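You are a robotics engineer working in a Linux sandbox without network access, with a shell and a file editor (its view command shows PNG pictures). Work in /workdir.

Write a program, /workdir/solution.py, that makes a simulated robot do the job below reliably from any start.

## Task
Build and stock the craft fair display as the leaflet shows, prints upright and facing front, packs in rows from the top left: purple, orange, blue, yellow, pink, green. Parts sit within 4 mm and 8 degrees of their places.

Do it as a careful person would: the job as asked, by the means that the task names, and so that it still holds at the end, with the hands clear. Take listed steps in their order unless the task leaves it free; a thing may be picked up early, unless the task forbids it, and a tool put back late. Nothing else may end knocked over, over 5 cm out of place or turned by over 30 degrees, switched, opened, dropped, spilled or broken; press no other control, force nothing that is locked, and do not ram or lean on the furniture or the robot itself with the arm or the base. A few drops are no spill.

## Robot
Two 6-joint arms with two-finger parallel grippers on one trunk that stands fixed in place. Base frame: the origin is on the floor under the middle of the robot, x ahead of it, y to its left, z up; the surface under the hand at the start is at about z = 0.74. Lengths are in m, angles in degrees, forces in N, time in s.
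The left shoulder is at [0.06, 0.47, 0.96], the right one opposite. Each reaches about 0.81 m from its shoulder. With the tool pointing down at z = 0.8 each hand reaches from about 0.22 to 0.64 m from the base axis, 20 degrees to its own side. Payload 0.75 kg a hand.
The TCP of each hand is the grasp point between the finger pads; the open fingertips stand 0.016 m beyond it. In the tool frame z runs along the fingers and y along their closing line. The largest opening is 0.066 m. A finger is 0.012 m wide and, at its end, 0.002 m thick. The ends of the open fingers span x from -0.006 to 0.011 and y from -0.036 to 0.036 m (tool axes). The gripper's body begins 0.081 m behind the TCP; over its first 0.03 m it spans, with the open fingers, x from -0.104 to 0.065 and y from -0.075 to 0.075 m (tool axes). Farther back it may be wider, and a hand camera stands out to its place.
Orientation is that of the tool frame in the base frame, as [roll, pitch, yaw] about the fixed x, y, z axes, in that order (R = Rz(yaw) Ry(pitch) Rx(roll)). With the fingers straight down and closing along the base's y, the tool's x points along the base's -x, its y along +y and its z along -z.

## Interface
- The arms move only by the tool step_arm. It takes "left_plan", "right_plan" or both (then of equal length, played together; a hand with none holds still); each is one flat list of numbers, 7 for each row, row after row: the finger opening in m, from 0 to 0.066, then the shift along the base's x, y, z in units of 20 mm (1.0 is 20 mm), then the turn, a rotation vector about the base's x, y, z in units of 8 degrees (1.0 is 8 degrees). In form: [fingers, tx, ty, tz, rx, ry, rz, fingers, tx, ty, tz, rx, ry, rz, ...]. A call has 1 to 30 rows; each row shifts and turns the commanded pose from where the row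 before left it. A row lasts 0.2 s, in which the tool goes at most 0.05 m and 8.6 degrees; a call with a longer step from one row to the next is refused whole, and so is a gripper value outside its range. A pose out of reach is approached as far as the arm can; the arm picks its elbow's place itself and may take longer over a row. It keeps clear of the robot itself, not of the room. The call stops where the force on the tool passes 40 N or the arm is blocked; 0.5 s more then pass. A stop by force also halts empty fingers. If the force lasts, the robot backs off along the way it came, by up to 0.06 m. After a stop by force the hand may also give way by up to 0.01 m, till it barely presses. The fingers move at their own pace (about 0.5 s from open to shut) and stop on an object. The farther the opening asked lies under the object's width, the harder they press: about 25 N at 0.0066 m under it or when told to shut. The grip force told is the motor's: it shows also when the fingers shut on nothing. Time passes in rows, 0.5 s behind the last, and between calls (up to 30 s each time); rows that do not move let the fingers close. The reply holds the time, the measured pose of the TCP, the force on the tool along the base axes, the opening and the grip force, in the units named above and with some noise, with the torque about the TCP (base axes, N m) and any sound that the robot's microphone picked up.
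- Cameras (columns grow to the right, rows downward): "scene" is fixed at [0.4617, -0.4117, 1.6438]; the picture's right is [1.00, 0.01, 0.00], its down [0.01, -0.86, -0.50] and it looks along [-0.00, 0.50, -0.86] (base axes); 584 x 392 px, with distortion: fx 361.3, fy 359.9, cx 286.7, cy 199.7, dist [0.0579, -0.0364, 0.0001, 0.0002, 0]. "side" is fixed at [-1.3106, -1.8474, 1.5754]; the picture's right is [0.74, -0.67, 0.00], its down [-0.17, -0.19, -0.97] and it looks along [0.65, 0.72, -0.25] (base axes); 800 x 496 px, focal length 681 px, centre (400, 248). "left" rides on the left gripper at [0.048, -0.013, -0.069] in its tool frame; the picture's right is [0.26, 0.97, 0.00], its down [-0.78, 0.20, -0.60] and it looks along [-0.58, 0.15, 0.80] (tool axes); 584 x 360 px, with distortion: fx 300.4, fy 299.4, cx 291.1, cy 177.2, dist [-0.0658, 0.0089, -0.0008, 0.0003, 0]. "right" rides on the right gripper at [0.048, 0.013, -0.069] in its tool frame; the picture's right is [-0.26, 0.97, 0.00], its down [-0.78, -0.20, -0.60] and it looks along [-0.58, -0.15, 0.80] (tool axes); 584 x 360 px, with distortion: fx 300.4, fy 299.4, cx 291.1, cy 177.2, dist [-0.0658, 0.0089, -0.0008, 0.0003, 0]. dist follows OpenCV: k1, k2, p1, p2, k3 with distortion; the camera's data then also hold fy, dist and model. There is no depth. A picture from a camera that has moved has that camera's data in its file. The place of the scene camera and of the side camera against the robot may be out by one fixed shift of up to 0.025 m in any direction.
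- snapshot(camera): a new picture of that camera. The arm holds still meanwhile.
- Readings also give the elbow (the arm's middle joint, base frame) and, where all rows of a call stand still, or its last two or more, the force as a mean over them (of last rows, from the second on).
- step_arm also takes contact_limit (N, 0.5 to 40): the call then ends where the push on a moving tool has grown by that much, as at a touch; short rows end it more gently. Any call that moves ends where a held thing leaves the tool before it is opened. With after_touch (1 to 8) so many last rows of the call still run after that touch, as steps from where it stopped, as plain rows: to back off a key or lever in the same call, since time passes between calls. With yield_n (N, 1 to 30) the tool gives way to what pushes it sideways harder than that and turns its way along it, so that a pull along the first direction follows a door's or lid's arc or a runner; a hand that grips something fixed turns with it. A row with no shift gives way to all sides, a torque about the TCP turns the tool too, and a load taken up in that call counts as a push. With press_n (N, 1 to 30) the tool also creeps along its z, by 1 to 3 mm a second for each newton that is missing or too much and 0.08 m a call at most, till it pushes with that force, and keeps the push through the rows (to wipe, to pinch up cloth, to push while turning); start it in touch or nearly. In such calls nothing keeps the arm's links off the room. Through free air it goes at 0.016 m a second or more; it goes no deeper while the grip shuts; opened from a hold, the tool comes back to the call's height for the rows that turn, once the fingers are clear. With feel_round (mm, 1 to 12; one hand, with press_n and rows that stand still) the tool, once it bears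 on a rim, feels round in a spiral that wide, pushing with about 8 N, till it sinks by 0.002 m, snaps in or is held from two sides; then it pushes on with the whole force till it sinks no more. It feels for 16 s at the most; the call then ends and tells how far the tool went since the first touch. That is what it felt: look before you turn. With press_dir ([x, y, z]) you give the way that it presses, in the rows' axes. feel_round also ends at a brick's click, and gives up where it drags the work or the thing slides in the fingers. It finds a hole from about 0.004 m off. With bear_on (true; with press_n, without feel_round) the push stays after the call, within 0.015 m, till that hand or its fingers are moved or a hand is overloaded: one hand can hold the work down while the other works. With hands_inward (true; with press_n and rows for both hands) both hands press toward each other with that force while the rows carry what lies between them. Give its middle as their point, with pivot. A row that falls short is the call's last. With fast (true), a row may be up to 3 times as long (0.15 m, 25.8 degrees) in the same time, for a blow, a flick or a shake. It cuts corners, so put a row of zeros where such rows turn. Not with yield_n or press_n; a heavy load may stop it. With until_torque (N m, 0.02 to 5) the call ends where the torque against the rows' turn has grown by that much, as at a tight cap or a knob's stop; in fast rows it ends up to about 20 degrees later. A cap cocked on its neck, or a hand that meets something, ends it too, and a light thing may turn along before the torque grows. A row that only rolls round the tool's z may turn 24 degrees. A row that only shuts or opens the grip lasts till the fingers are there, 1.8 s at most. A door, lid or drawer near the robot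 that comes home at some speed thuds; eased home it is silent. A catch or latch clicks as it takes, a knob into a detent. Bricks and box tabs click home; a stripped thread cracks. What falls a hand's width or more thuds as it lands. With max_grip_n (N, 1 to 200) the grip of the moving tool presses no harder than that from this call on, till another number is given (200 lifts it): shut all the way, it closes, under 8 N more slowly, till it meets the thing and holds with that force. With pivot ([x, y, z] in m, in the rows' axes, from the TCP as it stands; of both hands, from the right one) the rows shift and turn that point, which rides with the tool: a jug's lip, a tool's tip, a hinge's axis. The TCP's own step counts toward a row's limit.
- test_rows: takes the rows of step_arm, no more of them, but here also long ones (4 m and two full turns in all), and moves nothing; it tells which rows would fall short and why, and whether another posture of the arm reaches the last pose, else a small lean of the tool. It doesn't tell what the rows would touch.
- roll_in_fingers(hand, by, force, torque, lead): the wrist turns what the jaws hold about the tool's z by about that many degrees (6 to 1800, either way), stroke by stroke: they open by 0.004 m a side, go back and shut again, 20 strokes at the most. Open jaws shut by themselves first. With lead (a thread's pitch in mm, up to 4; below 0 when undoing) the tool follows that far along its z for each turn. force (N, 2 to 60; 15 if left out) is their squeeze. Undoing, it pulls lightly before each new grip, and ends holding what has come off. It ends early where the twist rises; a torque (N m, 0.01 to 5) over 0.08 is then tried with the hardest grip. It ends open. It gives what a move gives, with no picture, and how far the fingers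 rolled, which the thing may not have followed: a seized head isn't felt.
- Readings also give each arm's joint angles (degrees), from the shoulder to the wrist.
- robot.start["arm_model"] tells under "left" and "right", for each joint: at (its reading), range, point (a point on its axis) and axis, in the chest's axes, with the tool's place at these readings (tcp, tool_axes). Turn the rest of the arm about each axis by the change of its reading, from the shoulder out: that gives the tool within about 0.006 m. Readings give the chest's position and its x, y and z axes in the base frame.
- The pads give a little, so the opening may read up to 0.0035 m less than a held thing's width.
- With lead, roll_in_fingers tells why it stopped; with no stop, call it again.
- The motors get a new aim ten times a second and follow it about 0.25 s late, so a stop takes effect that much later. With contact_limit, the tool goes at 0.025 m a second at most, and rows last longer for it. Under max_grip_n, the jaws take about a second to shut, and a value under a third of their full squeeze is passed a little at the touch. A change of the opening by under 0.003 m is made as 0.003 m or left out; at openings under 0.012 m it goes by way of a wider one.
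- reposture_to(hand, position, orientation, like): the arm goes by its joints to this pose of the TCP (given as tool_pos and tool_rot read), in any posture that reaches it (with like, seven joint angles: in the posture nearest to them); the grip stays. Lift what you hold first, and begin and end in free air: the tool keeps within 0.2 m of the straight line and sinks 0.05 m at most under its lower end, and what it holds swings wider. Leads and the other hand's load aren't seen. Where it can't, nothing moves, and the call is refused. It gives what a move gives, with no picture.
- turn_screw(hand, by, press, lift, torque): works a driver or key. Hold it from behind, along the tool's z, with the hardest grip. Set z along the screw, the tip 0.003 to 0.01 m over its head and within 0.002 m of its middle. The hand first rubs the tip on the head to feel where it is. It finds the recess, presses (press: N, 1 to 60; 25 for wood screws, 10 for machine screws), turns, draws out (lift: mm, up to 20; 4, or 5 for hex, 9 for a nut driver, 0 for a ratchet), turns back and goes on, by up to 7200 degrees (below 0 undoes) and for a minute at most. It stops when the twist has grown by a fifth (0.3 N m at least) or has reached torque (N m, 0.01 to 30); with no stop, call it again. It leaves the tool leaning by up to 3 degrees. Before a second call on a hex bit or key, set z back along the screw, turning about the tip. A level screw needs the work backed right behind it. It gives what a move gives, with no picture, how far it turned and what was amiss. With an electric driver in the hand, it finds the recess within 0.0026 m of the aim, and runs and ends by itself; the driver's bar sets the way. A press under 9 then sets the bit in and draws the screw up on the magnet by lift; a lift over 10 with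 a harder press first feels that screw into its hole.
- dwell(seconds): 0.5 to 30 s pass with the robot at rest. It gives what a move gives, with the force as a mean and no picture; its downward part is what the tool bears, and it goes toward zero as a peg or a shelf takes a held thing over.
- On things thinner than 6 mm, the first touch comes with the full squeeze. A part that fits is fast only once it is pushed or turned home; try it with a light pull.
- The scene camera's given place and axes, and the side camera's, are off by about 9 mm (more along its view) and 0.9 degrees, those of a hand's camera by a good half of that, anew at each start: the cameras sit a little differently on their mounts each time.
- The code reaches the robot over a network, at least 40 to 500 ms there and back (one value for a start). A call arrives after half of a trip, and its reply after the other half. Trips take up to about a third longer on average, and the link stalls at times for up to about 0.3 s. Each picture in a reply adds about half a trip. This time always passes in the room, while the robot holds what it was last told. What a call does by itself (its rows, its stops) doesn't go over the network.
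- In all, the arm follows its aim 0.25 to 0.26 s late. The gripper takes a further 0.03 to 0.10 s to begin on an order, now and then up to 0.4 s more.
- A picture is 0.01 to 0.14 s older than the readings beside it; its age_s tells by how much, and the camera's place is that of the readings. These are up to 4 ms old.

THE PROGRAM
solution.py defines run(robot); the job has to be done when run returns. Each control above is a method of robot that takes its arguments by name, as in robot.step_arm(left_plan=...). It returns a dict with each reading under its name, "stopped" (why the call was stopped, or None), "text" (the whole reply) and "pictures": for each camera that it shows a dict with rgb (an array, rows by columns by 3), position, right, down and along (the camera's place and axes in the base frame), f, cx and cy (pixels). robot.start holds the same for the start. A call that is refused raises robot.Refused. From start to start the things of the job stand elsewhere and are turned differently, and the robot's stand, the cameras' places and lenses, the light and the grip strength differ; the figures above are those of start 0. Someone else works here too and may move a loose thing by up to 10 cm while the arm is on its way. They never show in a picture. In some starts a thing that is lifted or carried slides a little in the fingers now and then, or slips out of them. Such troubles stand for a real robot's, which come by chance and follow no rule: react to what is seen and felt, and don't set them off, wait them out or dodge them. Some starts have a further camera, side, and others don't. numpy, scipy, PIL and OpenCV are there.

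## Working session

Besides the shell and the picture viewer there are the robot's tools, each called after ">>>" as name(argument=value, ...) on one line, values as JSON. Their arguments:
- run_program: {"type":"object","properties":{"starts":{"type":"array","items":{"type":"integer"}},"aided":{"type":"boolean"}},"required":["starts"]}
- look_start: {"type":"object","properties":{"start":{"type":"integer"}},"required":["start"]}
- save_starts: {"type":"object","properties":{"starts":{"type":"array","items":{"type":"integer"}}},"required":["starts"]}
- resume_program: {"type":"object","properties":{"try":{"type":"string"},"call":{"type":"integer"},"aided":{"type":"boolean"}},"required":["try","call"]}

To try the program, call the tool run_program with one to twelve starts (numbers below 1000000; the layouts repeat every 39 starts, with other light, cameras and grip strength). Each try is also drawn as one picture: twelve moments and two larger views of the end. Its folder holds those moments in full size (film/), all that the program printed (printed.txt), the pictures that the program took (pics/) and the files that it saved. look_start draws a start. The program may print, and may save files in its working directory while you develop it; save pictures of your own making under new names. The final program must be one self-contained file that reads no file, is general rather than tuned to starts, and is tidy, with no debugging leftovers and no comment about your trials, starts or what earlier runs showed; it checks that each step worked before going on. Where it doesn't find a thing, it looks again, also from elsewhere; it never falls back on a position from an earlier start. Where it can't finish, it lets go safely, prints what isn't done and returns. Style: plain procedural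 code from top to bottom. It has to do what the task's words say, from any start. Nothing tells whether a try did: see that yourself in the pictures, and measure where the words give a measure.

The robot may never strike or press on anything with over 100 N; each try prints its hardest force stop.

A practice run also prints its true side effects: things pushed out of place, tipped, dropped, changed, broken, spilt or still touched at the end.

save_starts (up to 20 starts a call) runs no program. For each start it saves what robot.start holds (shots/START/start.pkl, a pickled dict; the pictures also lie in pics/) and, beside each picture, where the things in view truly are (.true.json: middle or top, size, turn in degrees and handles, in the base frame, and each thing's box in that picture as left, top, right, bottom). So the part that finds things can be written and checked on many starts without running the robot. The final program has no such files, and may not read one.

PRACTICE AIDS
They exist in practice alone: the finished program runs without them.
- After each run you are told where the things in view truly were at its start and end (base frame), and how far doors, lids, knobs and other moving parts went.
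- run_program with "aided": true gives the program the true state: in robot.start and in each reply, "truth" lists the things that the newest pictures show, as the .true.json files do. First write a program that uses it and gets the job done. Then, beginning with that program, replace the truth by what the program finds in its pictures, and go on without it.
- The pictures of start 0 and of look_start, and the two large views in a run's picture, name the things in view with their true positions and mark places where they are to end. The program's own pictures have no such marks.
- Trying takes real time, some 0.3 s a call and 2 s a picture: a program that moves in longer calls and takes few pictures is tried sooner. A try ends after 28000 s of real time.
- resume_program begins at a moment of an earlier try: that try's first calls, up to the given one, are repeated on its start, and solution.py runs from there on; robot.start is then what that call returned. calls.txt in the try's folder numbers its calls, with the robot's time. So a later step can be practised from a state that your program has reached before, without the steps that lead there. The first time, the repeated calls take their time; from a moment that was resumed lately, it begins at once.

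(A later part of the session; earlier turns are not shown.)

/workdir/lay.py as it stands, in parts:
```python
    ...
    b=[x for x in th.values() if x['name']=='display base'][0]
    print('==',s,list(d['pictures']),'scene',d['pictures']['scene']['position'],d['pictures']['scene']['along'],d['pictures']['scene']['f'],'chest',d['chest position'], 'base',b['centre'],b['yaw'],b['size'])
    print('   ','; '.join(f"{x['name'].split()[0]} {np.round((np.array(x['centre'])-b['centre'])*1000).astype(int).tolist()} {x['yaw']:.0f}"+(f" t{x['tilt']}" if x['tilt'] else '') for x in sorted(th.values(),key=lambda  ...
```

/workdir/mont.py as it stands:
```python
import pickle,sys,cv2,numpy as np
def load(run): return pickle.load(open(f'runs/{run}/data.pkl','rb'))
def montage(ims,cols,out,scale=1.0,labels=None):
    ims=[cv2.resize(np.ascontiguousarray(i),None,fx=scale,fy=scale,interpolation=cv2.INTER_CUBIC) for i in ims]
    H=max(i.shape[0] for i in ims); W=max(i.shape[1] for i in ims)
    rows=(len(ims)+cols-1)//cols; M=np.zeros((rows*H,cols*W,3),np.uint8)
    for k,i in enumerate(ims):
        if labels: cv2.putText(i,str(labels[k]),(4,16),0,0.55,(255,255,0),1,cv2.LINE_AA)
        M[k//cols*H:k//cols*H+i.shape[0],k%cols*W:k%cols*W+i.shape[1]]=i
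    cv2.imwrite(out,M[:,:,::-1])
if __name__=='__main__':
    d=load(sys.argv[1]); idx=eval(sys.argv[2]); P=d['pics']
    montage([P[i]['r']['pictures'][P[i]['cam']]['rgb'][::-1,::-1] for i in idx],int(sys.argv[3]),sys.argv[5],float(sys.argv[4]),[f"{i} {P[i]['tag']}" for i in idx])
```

View /workdir/v/a.png

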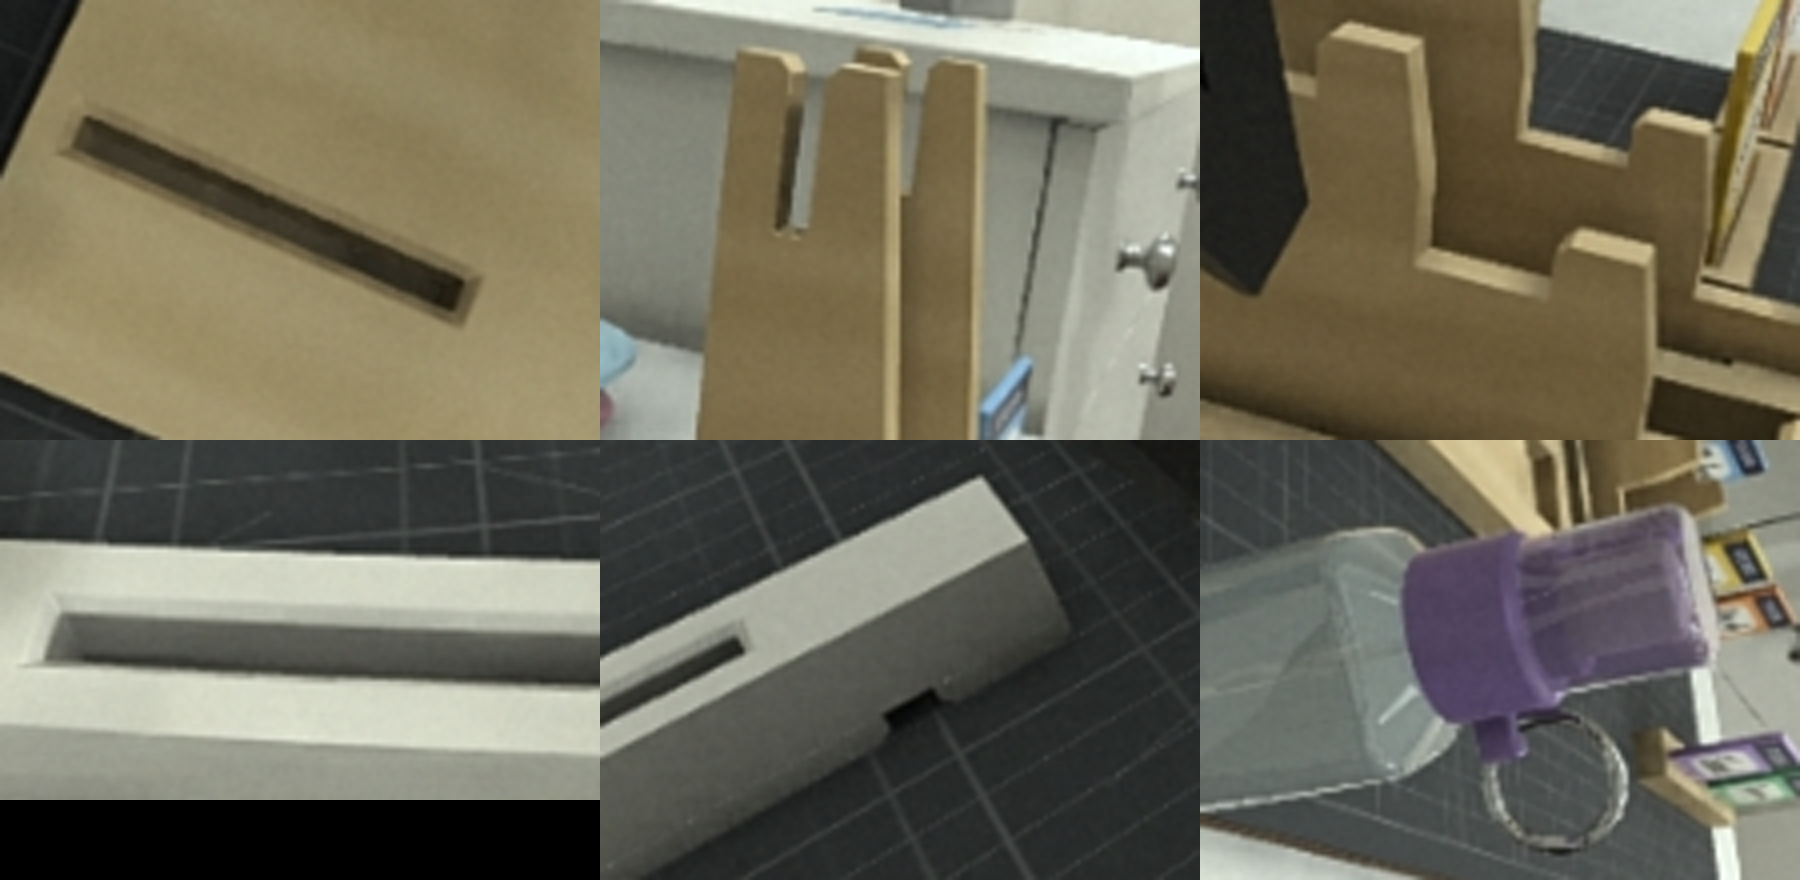

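View /workdir/v/c.png

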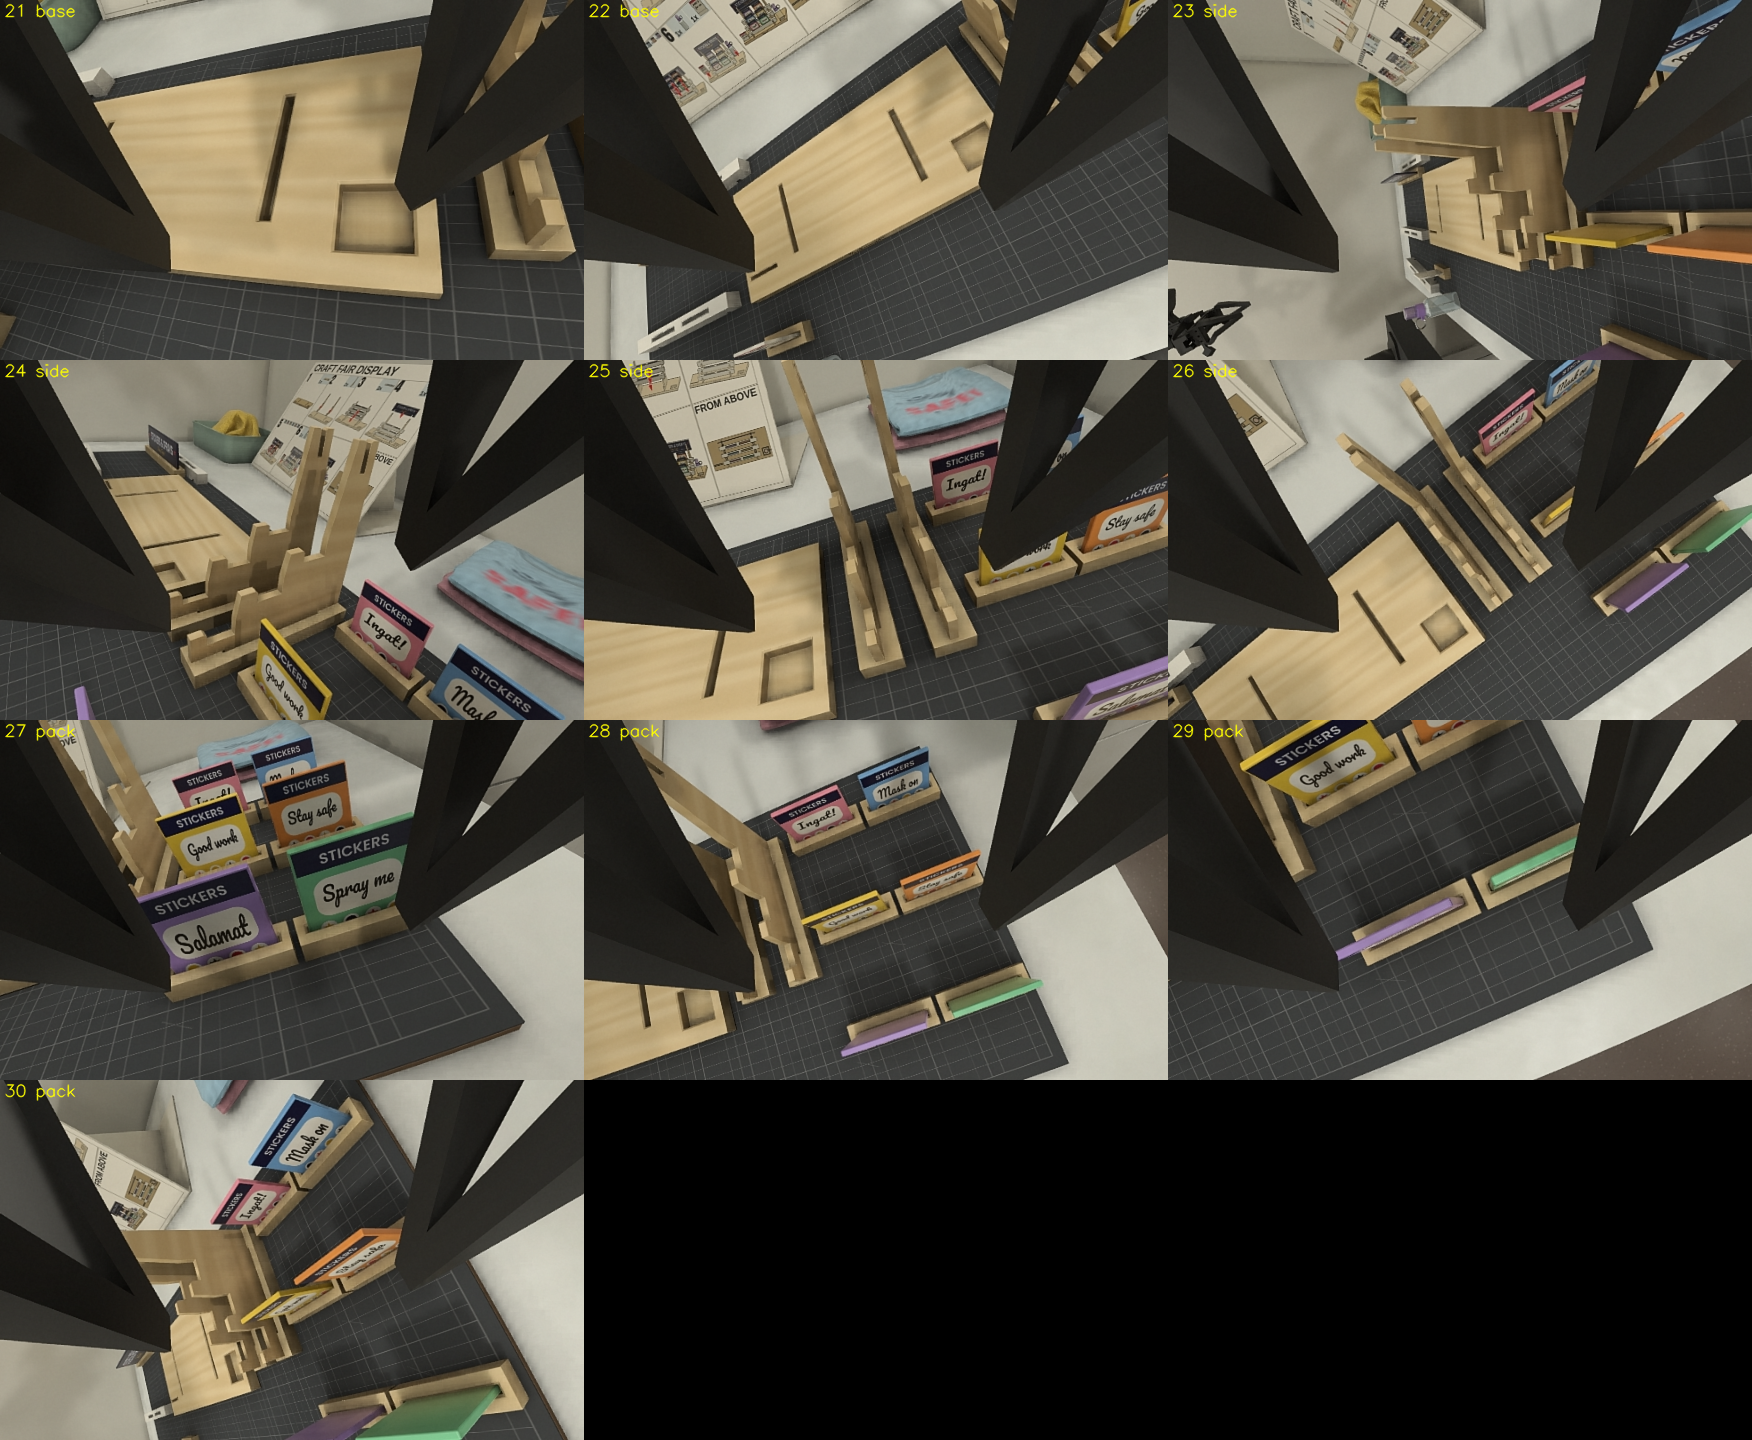

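```bash
cd /workdir; mkdir -p src; cat > src/10_geo.py <<'E'
import itertools
from types import SimpleNamespace as Bag

import cv2
import numpy as np
from scipy.spatial import ConvexHull
from scipy.spatial.transform import Rotation

# ---------------------------------------------------------------- rigid motions (mm, 4x4)

X, Y, Z = np.eye(3)


def unit(v):
    v = np.asarray(v, float)
    return v / (np.linalg.norm(v, axis=-1, keepdims=True) + 1e-12)


def turn(axis, degrees):
    return cv2.Rodrigues(np.asarray(axis, float) * np.radians(degrees))[0]


def frame(p=(0, 0, 0), R=None):
    T = np.eye(4)
    T[:3, 3] = p
    if R is not None:
        T[:3, :3] = R
    return T


def inv(T):
    return frame(-T[:3, :3].T @ T[:3, 3], T[:3, :3].T)


def put(T, points):
    return np.asarray(points, float) @ T[:3, :3].T + T[:3, 3]


def from_six(v):
    """A shift in mm and a rotation vector in degrees, as a frame."""
    return frame(v[:3], turn(v[3:], 1.0))


def to_six(T):
    return np.r_[T[:3, 3], Rotation.from_matrix(T[:3, :3]).as_rotvec(degrees=True)]


def shifted(T, d):
    return frame(d) @ T


def between(A, B, s):
    return A @ from_six(s * to_six(inv(A) @ B))


def gap(A, B):
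    """Distance and angle between two frames."""
    v = to_six(inv(A) @ B)
    return np.linalg.norm(v[:3]), np.linalg.norm(v[3:])

E
cat > src/20_shape.py <<'E'

# ---------------------------------------------------------------- shapes: convex solids and edges

SPACING = 1.5
DARK, MIXED, LIGHT = -1, 0, 1


def corners(x, y, z):
    return np.array(list(itertools.product(x, y, z)), float)


def edge(a, b, n1, n2, dark=(0, 0, 0), lift=(0, 0, 0), rule=0):
    """An edge between two faces. dark points to its darker side, if known; lift leads out of the solid.
    rule 0: seen with either face; 1: with the first; 2: with the first while the second is turned away."""
    return np.r_[a, b, unit(n1), unit(n2), dark, lift, rule].astype(float)


def prism_edges(profile, axis, lo, hi):
    """Edges of a counter-clockwise profile drawn out along an axis; the profile uses the two other axes."""
    u, v = [np.eye(3)[i] for i in range(3) if i != axis]
    w = np.eye(3)[axis]
    points = [a * u + b * v for a, b in profile]
    normals = []
    for a, b in zip(points, points[1:] + points[:1]):
        normals.append(unit(((b - a) @ v) * u - ((b - a) @ u) * v))
    out = []
    for i, (a, b) in enumerate(zip(points, points[1:] + points[:1])):
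        out.append(edge(a + lo * w, b + lo * w, normals[i], -w))
        out.append(edge(a + hi * w, b + hi * w, normals[i], w))
        if normals[i] @ normals[i - 1] < 0.5:
            out.append(edge(a + lo * w, a + hi * w, normals[i], normals[i - 1]))
    return out


def box_edges(x, y, z):
    return prism_edges([(x[0], y[0]), (x[1], y[0]), (x[1], y[1]), (x[0], y[1])], 2, *z)


def slot_edges(x, y, top, chamfer):
    """The rim of a chamfered slot in a level face."""
    out = []
    ring = np.array([(x[0], y[0], top), (x[1], y[0], top), (x[1], y[1], top), (x[0], y[1], top)], float)
    for a, b in zip(ring, np.roll(ring, -1, 0)):
        inward = np.cross(Z, unit(b - a))
        slope = inward + Z
        out.append(edge(a - chamfer * Z, b - chamfer * Z, slope, inward, inward, chamfer * Z, rule=1))
        out.append(edge(a - chamfer * inward, b - chamfer * inward, Z, slope, inward, rule=2))
    return out


def make_shape(solids, edges, tone):
    """solids: the corner points of each convex piece."""
    hulls = [np.unique(ConvexHull(s).equations.round(5), axis=0) for s in solids]
    planes = np.tile([0, 0, 1, -1e6], (len(hulls), max(map(len, hulls)), 1)).astype(np.float32)
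    for row, hull in zip(planes, hulls):
        row[:len(hull)] = hull
    edges = np.array(edges).reshape(-1, 19)
    length = np.linalg.norm(edges[:, 3:6] - edges[:, :3], axis=1)
    count = np.maximum(1, np.round(length / SPACING)).astype(int)
    index = np.repeat(np.arange(len(edges)), count)
    share = (np.arange(len(index)) - np.repeat(np.cumsum(count) - count, count) + 0.5) / count[index]
    e = edges[index]
    points = np.vstack(solids)
    centre = (points.min(0) + points.max(0)) / 2
    return Bag(solids=solids, planes=planes, tone=tone, centre=centre, half=points.max(0) - centre,
               radius=np.linalg.norm(points - centre, axis=1).max(), index=index,
               p=e[:, :3] + share[:, None] * (e[:, 3:6] - e[:, :3]), along=unit(e[:, 3:6] - e[:, :3]),
               end=np.minimum(share, 1 - share) * length[index], n1=e[:, 6:9], n2=e[:, 9:12],
               dark=e[:, 12:15], lift=e[:, 15:18] + 0.25 * unit(e[:, 6:9] + e[:, 9:12]), rule=e[:, 18])


def ray_hits(shape, origin, rays):
    """For each ray origin + t * ray, the t at which it enters the shape (inf if it misses)."""
    out = np.full(len(rays), np.inf)
    to = shape.centre - origin
    ahead = np.maximum(unit(rays) @ to, 0)
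    near = np.flatnonzero(to @ to - ahead ** 2 < shape.radius ** 2)
    if len(near):
        normals = shape.planes[..., :3]
        rate = (normals.reshape(-1, 3) @ rays[near].T.astype(np.float32)).reshape(*normals.shape[:2], -1)
        rate[np.abs(rate) < 1e-7] = 1e-7
        t = -(normals @ origin + shape.planes[..., 3]).astype(np.float32)[..., None] / rate
        enter = np.where(rate < 0, t, -np.inf).max(1)
        leave = np.where(rate > 0, t, np.inf).min(1)
        out[near] = np.where((enter < leave) & (enter > 0), enter, np.inf).min(0)
    return out


def distance_to(shape, points):
    """Signed distance of points from a shape; near its corners it comes out a little short."""
    heights = shape.planes[..., :3].reshape(-1, 3) @ points.T.astype(np.float32)
    return (heights.reshape(*shape.planes.shape[:2], -1) + shape.planes[..., 3:]).max(1).min(0)

E
cat > src/40_fit.py <<'E'

# ---------------------------------------------------------------- fitting shapes to pictures
# A node is a frame with a Gaussian prior. A view has a chain of nodes that leads to its camera,
# and items: shapes, each with the chain of nodes that leads to it.

def node(T, sigma=None, cov=None):
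    if sigma is not None:
        cov = np.diag(np.square(np.asarray(sigma, float)))
    return Bag(T=T.copy(), T0=T.copy(), cov=cov, post=cov)


def spread(mm, degrees):
    return [mm] * 3 + [degrees] * 3


def chain_frame(chain):
    T = np.eye(4)
    for n in chain:
        T = T @ n.T
    return T


def item(shape, chain, name=''):
    return Bag(shape=shape, chain=list(chain), name=name)


def make_view(picture, chain):
    lens = (picture['f'], picture.get('fy', picture['f']), picture['cx'], picture['cy'],
            np.array(picture.get('dist', np.zeros(5)), float))
    return Bag(rgb=np.asarray(picture['rgb'], np.float32), lens=lens, chain=list(chain), items=[])


def project(view, points):
    """Pixels of points that are given in the camera's frame."""
    fx, fy, cx, cy, (k1, k2, p1, p2, k3) = view.lens
    x, y = (points[..., i] / np.maximum(points[..., 2], 1.0) for i in (0, 1))
    r2 = np.minimum(x * x + y * y, 2.0)
    k = 1 + r2 * (k1 + r2 * (k2 + r2 * k3))
    return np.stack([fx * (x * k + 2 * p1 * x * y + p2 * (r2 + 2 * x * x)) + cx,
                     fy * (y * k + p1 * (r2 + 2 * y * y) + 2 * p2 * x * y) + cy], -1)


def pixel_rays(view, pixels):
    fx, fy, cx, cy, dist = view.lens
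    K = np.array([[fx, 0, cx], [0, fy, cy], [0, 0, 1]])
    xy = cv2.undistortPoints(np.asarray(pixels, float).reshape(-1, 1, 2), K, dist).reshape(-1, 2)
    return np.c_[xy, np.ones(len(xy))]


def in_picture(view, pixels, margin=3):
    h, w = view.rgb.shape[:2]
    return ((pixels >= margin) & (pixels <= np.array([w, h]) - 1 - margin)).all(-1)


def colours_at(view, pixels):
    pixels = pixels.astype(np.float32)
    return cv2.remap(view.rgb, pixels[..., 0], pixels[..., 1], cv2.INTER_LINEAR, borderMode=cv2.BORDER_REPLICATE)


def cast(view, rays, skip=()):
    """The first item that each ray of the camera meets: its t and its number (-1 for none)."""
    camera = chain_frame(view.chain)
    first, which = np.full(len(rays), np.inf), np.full(len(rays), -1)
    for k, it in enumerate(view.items):
        if it.name not in skip:
            T = inv(chain_frame(it.chain)) @ camera
            t = ray_hits(it.shape, T[:3, 3], rays @ T[:3, :3].T)
            which[t < first] = k
            first = np.minimum(first, t)
    return first, which


def edge_samples(view, chosen, step):
    """Points on the visible edges of the chosen items, about step pixels apart, in the camera's frame."""
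    to_camera = inv(chain_frame(view.chain))
    rows = []
    for k in chosen:
        s, T = view.items[k].shape, to_camera @ chain_frame(view.items[k].chain)
        sight = unit(inv(T)[:3, 3] - s.p)
        f1, f2 = (sight * s.n1).sum(1), (sight * s.n2).sum(1)
        seen = np.select([s.rule == 0, s.rule == 1], [np.maximum(f1, f2) > 0.03, f1 > 0.03], (f1 > 0.03) & (f2 < 0))
        p = put(T, s.p)
        i = np.flatnonzero(seen & (p[:, 2] > 15) & in_picture(view, project(view, p)))
        along = s.along[i] @ T[:3, :3].T
        run = project(view, p[i] + along * 0.05) - project(view, p[i] - along * 0.05)
        scale = np.linalg.norm(run, axis=1) * 10
        keep = (np.diff(np.floor(np.cumsum(scale * SPACING) / step), prepend=0) > 0) & (s.end[i] * scale > 1.5)
        i, run = i[keep], unit(run[keep])
        rows.append(np.c_[p[i], put(T, s.p[i] + s.lift[i]), s.dark[i] @ T[:3, :3].T, run[:, 1], -run[:, 0],
                          np.full(len(i), k), i, (f1[i] > 0) & (f2[i] > 0)])
    rows = np.vstack(rows)
    p, probe, dark, normal = rows[:, :3], rows[:, 3:6], rows[:, 6:9], rows[:, 9:11]
    own = rows[:, 11].astype(int)
    aside = np.c_[normal, np.zeros(len(p))] * probe[:, 2:] * 2.5 / view.lens[0]
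    t, which = cast(view, np.vstack([probe, p + aside, p - aside]))
    t, which = t.reshape(3, -1), which.reshape(3, -1)
    covered = (t[1:] < 0.97) & (which[1:] != own)
    keep = (t[0] > 0.999) & ~covered.any(0)
    tones = np.array([it.shape.tone for it in view.items] + [MIXED])[which]
    polarity = np.where(tones[1] * tones[2] < 0, tones[1], 0)
    towards_dark = ((project(view, p + 0.1 * dark) - project(view, p)) * normal).sum(1)
    polarity = np.where(np.abs(dark).sum(1) > 0, -np.sign(towards_dark), polarity)
    return Bag(p=p[keep], normal=normal[keep], item=own[keep], sample=rows[keep, 12].astype(int),
               crease=rows[keep, 13] > 0, polarity=polarity[keep], pixel=project(view, p[keep]))


def edge_candidates(view, s, reach, count):
    """The strongest steps in colour across each sample: their offsets in pixels, and their weights."""
    offsets = np.arange(-reach - 1.5, reach + 1.6, 0.5)
    line = s.pixel[:, None] + offsets[:, None] * s.normal[:, None]
    run = np.c_[-s.normal[:, 1], s.normal[:, 0]][:, None]
    strips = [colours_at(view, line + k * run) for k in (-2, -1, 0, 1, 2)]
    profile = sum(strips) / 5
    rise = profile[:, 3:] - profile[:, :-3]
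    size = np.sqrt((rise ** 2).mean(2))
    slant = np.sqrt(((strips[3] + strips[4] - strips[0] - strips[1]) ** 2).mean(2))[:, 1:-2] / 4
    before, middle, after = size[:, :-2], size[:, 1:-1], size[:, 2:]
    contrast = middle / (4 + 0.035 * profile[:, 2:-3].mean(2))
    weight = np.clip(contrast - 0.6, 0, None) ** 2
    weight = weight / (weight + 2) / (1 + (slant[:, 1:-1] / (0.45 * middle + 1)) ** 4)
    weight *= (middle >= before) & (middle > after) & in_picture(view, line[:, 2:-3], 2)
    weight *= np.where(rise[:, 1:-1].sum(2) * s.polarity[:, None] < 0, 0.03, 1)
    weight *= 0.4 + 0.6 * middle / (cv2.dilate(middle, np.ones((1, 13))) + 1e-6)
    fine = 0.25 * (before - after) / np.minimum(before - 2 * middle + after, -1e-6)
    best = np.argsort(-weight, 1)[:, :count]
    where = offsets[2:-3] + 0.25 + np.clip(fine, -0.25, 0.25)
    return np.take_along_axis(where, best, 1), np.take_along_axis(weight, best, 1)


def edge_jacobian(view, s, free):
    """How far each sample moves along its normal, in pixels, for each motion of each free node."""
    fx = view.lens[0]
    pull = np.c_[s.normal, -(s.normal * s.p[:, :2]).sum(1) / s.p[:, 2]] * fx / s.p[:, 2:]
    pull *= 1 + 2 * view.lens[4][0] * np.square(s.p[:, :2] / s.p[:, 2:]).sum(1, keepdims=True)
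    to_camera = inv(chain_frame(view.chain))
    J = np.zeros((len(s.p), 6 * len(free)))
    chains = [(view.chain, np.ones(len(s.p), bool), -1)]
    chains += [(view.items[k].chain, s.item == k, 1) for k in np.unique(s.item)]
    for chain, rows, sign in chains:
        T = to_camera
        for n in chain:
            T = T @ n.T
            for j in [j for j, f in enumerate(free) if f is n]:
                J[rows, 6 * j:6 * j + 3] += sign * pull[rows] @ T[:3, :3]
                lever = np.cross(s.p[rows] - T[:3, 3], pull[rows])
                J[rows, 6 * j + 3:6 * j + 6] += sign * np.radians(lever @ T[:3, :3])
    return J


def moves_with(view, it, free):
    return any(any(n is f for n in it.chain) != any(n is f for n in view.chain) for f in free)


def measure(views, free, names, cov, step, most):
    """Look for the edges of the named items (all, without names) as far as cov lets them stray."""
    parts = []
    for v, view in enumerate(views):
        chosen = [k for k, it in enumerate(view.items)
                  if len(it.shape.p) and (names is None or it.name in names) and moves_with(view, it, free)]
        s = edge_samples(view, chosen, step) if chosen else None
        if s is None or not len(s.p):
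            continue
        J = edge_jacobian(view, s, free)
        stray = np.sqrt(((J @ cov) * J).sum(1))
        reach = int(np.clip(3 * np.percentile(stray, 90) + 2.5, 3, 70))
        where, weight = edge_candidates(view, s, reach, most)
        parts.append((J, where, weight, stray, np.array([view.items[k].name for k in s.item]), s.crease,
                      np.full(len(J), v), s.pixel, s.normal, s.sample))
    if not parts:
        return None
    fields = ('J', 'where', 'weight', 'stray', 'name', 'crease', 'view', 'pixel', 'normal', 'sample')
    return Bag(**{f: np.concatenate(column) for f, column in zip(fields, zip(*parts))})


EDGE_NOISE = 1.2


def settle(m, starts, mean, info, widths):
    """Pull each start toward the edge candidates, ever more narrowly. Gives the results and their scores."""
    d, J = starts.copy(), m.J
    outer = (J[:, :, None] * J[:, None, :]).reshape(len(J), -1) if len(d) > 1 else None
    for width in widths:
        miss = (m.where[None] - (d @ J.T)[:, :, None]).astype(np.float32)
        like = m.weight * np.exp(-0.5 * (miss / width) ** 2)
        total = like.sum(2) + 0.12
        trust = np.where(m.crease, 0.5, 1) / max(EDGE_NOISE, 2 * width) ** 2
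        w, pull = like.sum(2) / total * trust, (like * miss).sum(2) / total * trust
        A = info + ((w @ outer).reshape(len(d), *info.shape) if len(d) > 1 else ((J.T * w) @ J)[None])
        d = d + np.linalg.solve(A, (pull @ J + (mean - d) @ info)[..., None])[..., 0]
    score = np.log(total / 0.12).sum(1) - 1.5 * (((d - mean) @ info) * (d - mean)).sum(1)
    return d, score, A, like.sum(2)


def fit(views, free, names=None, tries=40, rounds=3):
    """Move the free nodes until the items' edges lie on the edges in the pictures.
    With tries, the whole of the priors is searched first. Gives the last measurement, or None."""
    size = 6 * len(free)
    prior = np.zeros((size, size))
    for j, n in enumerate(free):
        prior[6 * j:6 * j + 6, 6 * j:6 * j + 6] = n.cov
    info, rng, m = np.linalg.inv(prior), np.random.default_rng(0), None
    for k in range(rounds):
        mean = np.concatenate([to_six(inv(n.T) @ n.T0) for n in free])
        wide = k == 0 and tries > 0
        m = measure(views, free, names, prior if wide else 0 * prior, 7 if wide else 4, 5 if wide else 2)
        if m is None:
            return None
        if wide:
            starts = mean + rng.standard_normal((tries, size)) @ np.linalg.cholesky(prior).T
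            starts[0] = 0
            top = np.clip(np.median(m.stray) * 0.5, 1.5, 8)
            d, score, A, like = settle(m, starts, mean, info, np.geomspace(top, 0.8, 10))
        else:
            d, score, A, like = settle(m, np.zeros((1, size)), mean, info,
                                       [1.5, 1.2, 1, 0.8, 0.6] if k < rounds - 1 else [0.8, 0.6, 0.5, 0.5, 0.5])
        best = np.argmax(score)
        m.cov, m.score, m.found = np.linalg.inv(A[best]), score[best], like[best] > 0.1
        for j, n in enumerate(free):
            n.T = n.T @ from_six(d[best, 6 * j:6 * j + 6])
            n.post = m.cov[6 * j:6 * j + 6, 6 * j:6 * j + 6]
    return m

E
cat > dev.py <<'E'
import pickle,json,time,glob,sys
import numpy as np
np.set_printoptions(precision=2,suppress=True,linewidth=200)
def src(*names):
    return ''.join(open(f).read() for n in names for f in sorted(glob.glob(f'/workdir/src/{n}*.py')))
from mont import montage,load
def draw(view,scale=2,names=None,crop=None,flip=True):
    im=cv2.resize(np.clip(view.rgb,0,255).astype(np.uint8),None,fx=scale,fy=scale,interpolation=cv2.INTER_CUBIC)
    ch=[k for k,it in enumerate(view.items) if len(it.shape.p) and (names is None or it.name in names)]
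    s=edge_samples(view,ch,3)
    if len(s.p):
        wh,we=edge_candidates(view,s,3,2); ok=(we*np.exp(-.5*(wh/.5)**2)).sum(1)>.1
        for p,o in zip(s.pixel,ok):
            x,y=((p+.5)*scale-.5); cv2.circle(im,(int(x*16),int(y*16)),14,(0,255,0) if o else (255,0,0),-1,cv2.LINE_AA,4)
    if flip: im=im[::-1,::-1]
    if crop: im=im[int(crop[1]*scale):int(crop[3]*scale),int(crop[0]*scale):int(crop[2]*scale)]
    return np.ascontiguousarray(im)
def camT(p): 
    U,_,V=np.linalg.svd(np.c_[p['right'],p['down'],p['along']]); return frame(np.array(p['position'])*1000,U@V)
def rectify(view,origin,u,v,w,h,res):
    a,b=np.meshgrid(np.arange(w*res)/res,np.arange(h*res)/res)
    P=np.array(origin)+a[...,None]*np.array(u)+b[...,None]*np.array(v)
    pc=put(inv(chain_frame(view.chain)),P); px=project(view,pc).astype(np.float32)
    im=cv2.remap(view.rgb,px[...,0],px[...,1],cv2.INTER_CUBIC); im[pc[...,2]<10]=0
    return np.clip(im,0,255).astype(np.uint8)
def ticks(im,u0,du,v0,dv,res,stepmm=10):
    im=np.ascontiguousarray(im);H,W=im.shape[:2]
    for k in range(-1000,1000,stepmm):
        x=(k-u0)/du*res
        if 0<=x<W: 
            cv2.putText(im,str(k),(int(x)+2,12),0,.38,(255,255,0),1)
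            for j in range(-1000,1000,stepmm):
                y=(j-v0)/dv*res
                if 0<=y<H: cv2.drawMarker(im,(int(round(x)),int(round(y))),(0,255,255),cv2.MARKER_CROSS,5,1)
        y=(k-v0)/dv*res
        if 0<=y<H: cv2.putText(im,str(k),(2,int(y)-2),0,.38,(255,255,0),1)
    return im
E
cat > m1.py <<'E'
exec(open('dev.py').read()); exec(src('10','20','40'))
def box(x,y,z,tone,extra=[]): return make_shape([corners(x,y,z)],box_edges(x,y,z)+extra,tone)
P=load('006_start0')['pics']; O=np.array([495,106,748.])
mat=make_shape([corners((-190,130),(-435,435),(-8,0))],[e for e in box_edges((-190,130),(-435,435),(-8,0)) if e[2]==0 and e[5]==0],DARK)
base=box((-76,76),(-170,170),(0,14),LIGHT)
table=make_shape([corners((-220,500),(-520,520),(-30,-8))],[],LIGHT)
fixed=lambda *p,yaw=0:[node(frame(p,turn(Z,yaw)))]
items=[item(mat,[],'mat'),item(base,[],'base'),item(table,[],'table')]
for x in (-115,-20,75):
    for y in (-315,-393): items.append(item(box((-2,2),(-30,30),(2,64),MIXED),fixed(x,y,0),'pack'))
items.append(item(box((-2,2),(-110,110),(2,66),DARK),fixed(85,310,0),'sign'))
items.append(item(box((-1.5,1.5),(-22.5,22.5),(2,62),LIGHT),fixed(-130,130,0),'tag'))
for x,y,a in [(-163,290,-7),(-60,312,0),(112,250,0)]: items.append(item(box((-10,10),(-110,110),(0,22),LIGHT),fixed(x,y,0,yaw=a),'shelf'))
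fm={}
for c in ('left','right'):
    st=np.array([p['r']['pictures'][c]['rgb'].max(2) for p in P if p['cam']==c]); fm[c]=cv2.dilate((np.percentile(st,85,axis=0)<75).astype(np.uint8),np.ones((5,5)))
_es=edge_samples
def edge_samples(view,chosen,step):
    s=_es(view,chosen,step); k=view.mask[s.pixel[:,1].astype(int),s.pixel[:,0].astype(int)]==0
    return Bag(**{a:b[k] for a,b in vars(s).items()})
views=[]
for i,p in enumerate(P):
    pic=p['r']['pictures'][p['cam']]; n=node(shifted(camT(pic),-O),spread(8,2.5))
    v=make_view(pic,[n]); v.items=items; v.mask=fm[p['cam']]; t=time.time()
    m=fit([v],[n],tries=300,rounds=1); n0=n.T0; n.T0=n.T.copy(); n.cov=np.diag(np.square(spread(4,1.))); m=fit([v],[n],tries=60); n.T0=n0
    print(i,to_six(inv(n.T0)@n.T),len(m.J),m.found.mean().round(2),round(time.time()-t,2)); views.append(v)
pickle.dump(([v.chain[0].T for v in views],fm),open('cams1.pkl','wb'))
montage([draw(views[i],1) for i in (0,3,6,10,13,15,21,24,28)],3,'v/a.png')
E
python3 m1.py
```

```text
0 [ 4.5   0.04 -1.99  0.81 -2.74  0.66] 558 0.75 0.2
1 [ 4.01 -1.88 -0.64 -0.77 -2.54  0.04] 316 0.75 0.12
2 [ 3.83  1.24 -2.97  1.22 -2.57  1.  ] 274 0.9 0.1
3 [ 4.14  1.47 -3.56  1.27 -2.51  1.16] 682 0.88 0.21
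4 [ -7.29  -1.44 -17.68  -0.06  -0.14   1.31] 236 0.77 0.08
5 [ 3.19 -0.31 -3.92 -1.57 -2.88  0.69] 385 0.7 0.13
6 [ 3.31  0.43 -3.65 -0.72 -2.99  0.29] 402 0.71 0.12
7 [ 5.7  -1.07 -3.93 -0.84 -2.39 -0.01] 377 0.62 0.12
8 [ 4.7  -1.66 -3.16 -0.92 -2.61  0.08] 459 0.75 0.15
9 [ 1.46  2.36 -0.82  1.43 -2.37  0.62] 555 0.86 0.18
10 [ 3.36 -1.32  0.72  0.8  -0.43  0.24] 644 0.9 0.19
11 [ 1.32  0.93 -3.3  -0.08 -3.4   0.8 ] 842 0.76 0.24
12 [ 6.61 -3.22  1.84  0.52 -0.11  0.72] 287 0.54 0.11
13 [ 2.21  0.31 -0.71  0.54 -2.43  0.48] 428 0.81 0.14
14 [ 1.93 -1.83 -2.32  0.73 -0.51  0.17] 274 0.81 0.1
15 [ 3.2   1.36 -1.39  1.15 -2.57  0.29] 493 0.93 0.17
16 [ 4.86 -2.14  0.7   0.26 -1.54 -0.18] 592 0.71 0.2
17 [ 1.69  6.05  5.16 -1.48 -3.39  0.49] 462 0.62 0.15
18 [ 1.89  3.37 -4.22  1.83 -2.34  1.01] 303 0.92 0.1
19 [ 3.52  0.54 -3.64 -0.52 -3.97  1.15] 349 0.93 0.12
20 [ 1.63 -1.49 -8.    1.59 -0.77  2.47] 226 0.82 0.08
21 [-3.5   2.94 10.58  1.13  2.66  2.81] 269 0.99 0.09
22 [1.34 6.36 7.42 2.51 1.99 2.52] 549 0.94 0.18
23 [ 1.08  2.43  2.81 -2.08  5.59 -0.25] 587 0.73 0.2
24 [-4.31 -4.08 11.12 -1.31 -0.95  2.94] 515 0.69 0.19
25 [-0.74  1.19 12.91  2.07 -0.46  2.3 ] 408 0.76 0.16
26 [-3.48  6.36  5.58  3.98  3.16  0.1 ] 611 0.78 0.19
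27 [-2.9   0.61 13.83  0.83 -1.04  3.23] 621 0.68 0.21
28 [-2.    3.11  9.38  2.31  3.9   1.89] 583 0.87 0.19
29 [-0.95  2.39  5.37  1.93  4.68  2.34] 365 0.74 0.13
30 [ 1.9   6.61  8.23 -2.19  4.62  1.72] 717 0.72 0.23
```

View /workdir/v/a.png

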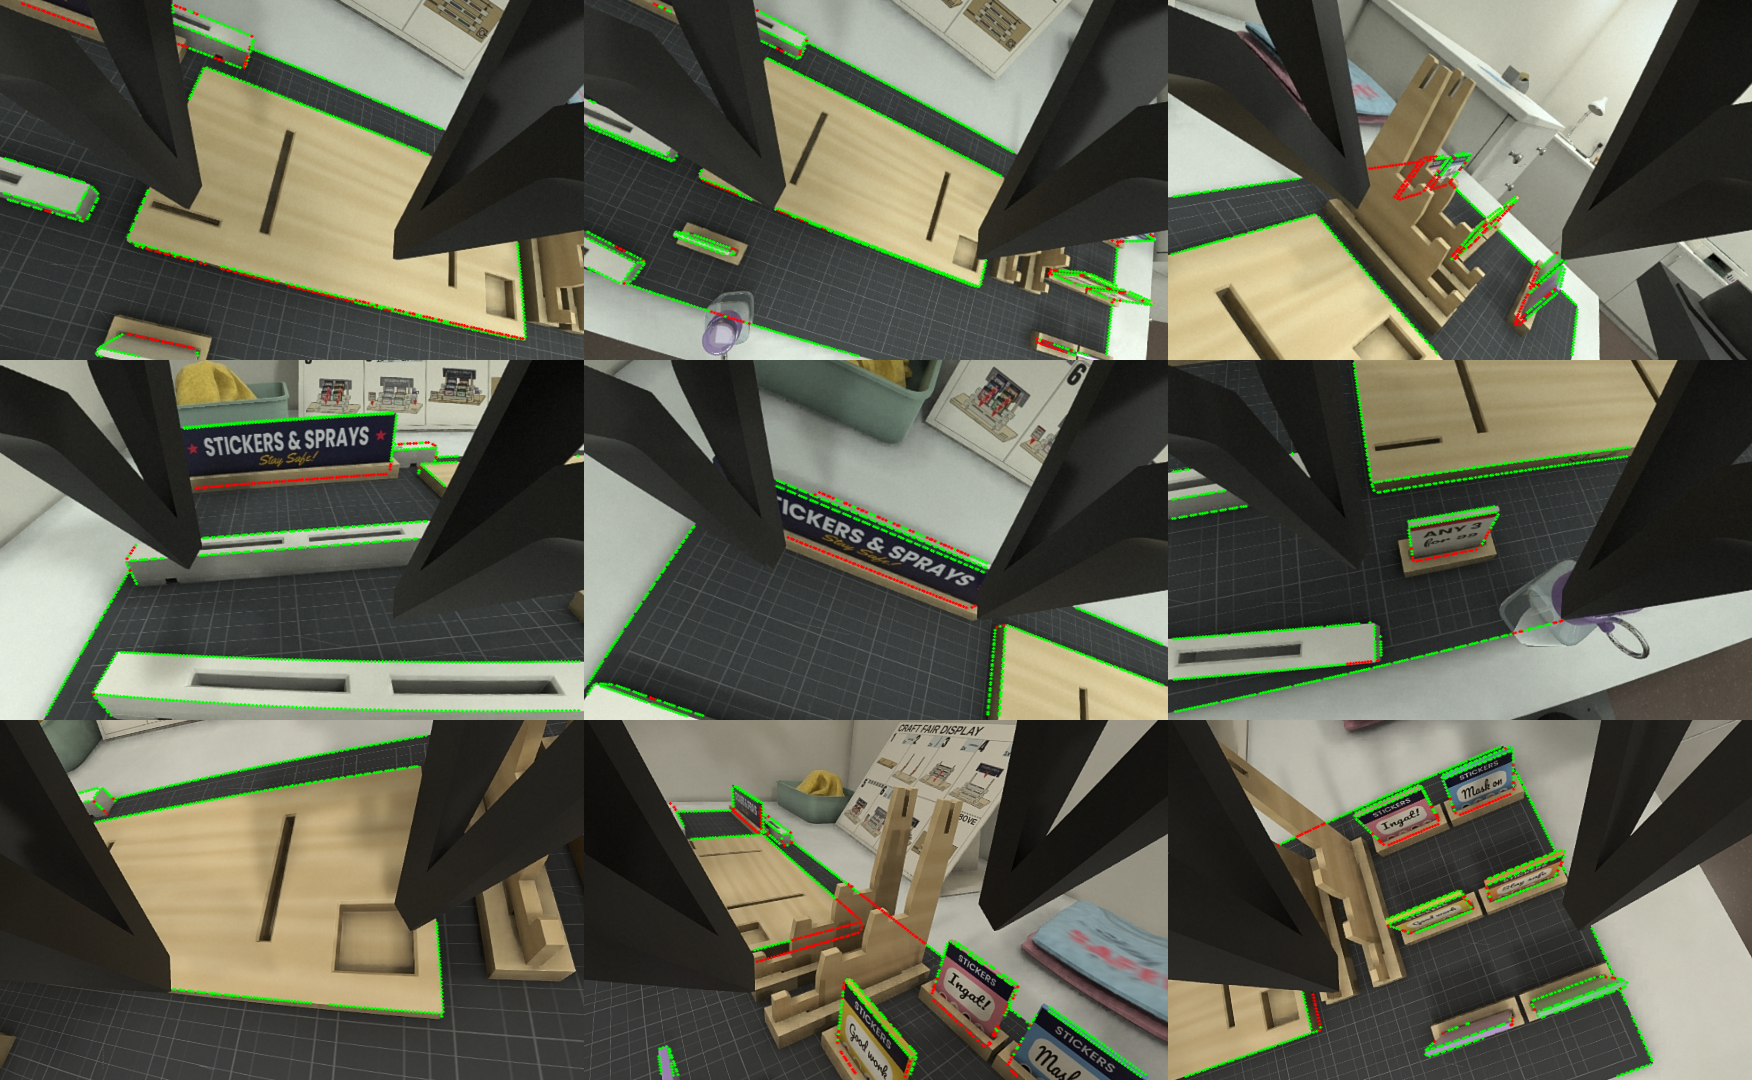

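```bash
cd /workdir; cat > m2.py <<'E'
exec(open('dev.py').read()); exec(src('10','20','40'))
P=load('006_start0')['pics']; C,fm=pickle.load(open('cams1.pkl','rb'))
V=[make_view(p['r']['pictures'][p['cam']],[node(T)]) for p,T in zip(P,C)]
def top(i,y0,x0,w,h,z,res): return ticks(rectify(V[i],(x0,y0,z),(0,-1,0),(-1,0,0),w,h,res),y0,-1,x0,-1,res)
def xz(i,x0,z0,w,h,y,res): return ticks(rectify(V[i],(x0,y,z0),(1,0,0),(0,0,-1),w,h,res),x0,1,z0,-1,res)
def yz(i,y0,z0,w,h,x,res): return ticks(rectify(V[i],(x,y0,z0),(0,-1,0),(0,0,-1),w,h,res),y0,-1,z0,-1,res)
if __name__=='__main__':
    montage([xz(5,-65,170,160,170,-202,5),xz(6,-65,170,160,170,-202,5),top(0,175,80,160,160,14,5),top(21,-20,80,160,160,14,5)],2,'v/a.png')
E
python3 m2.py
```

```text
(no output)
```

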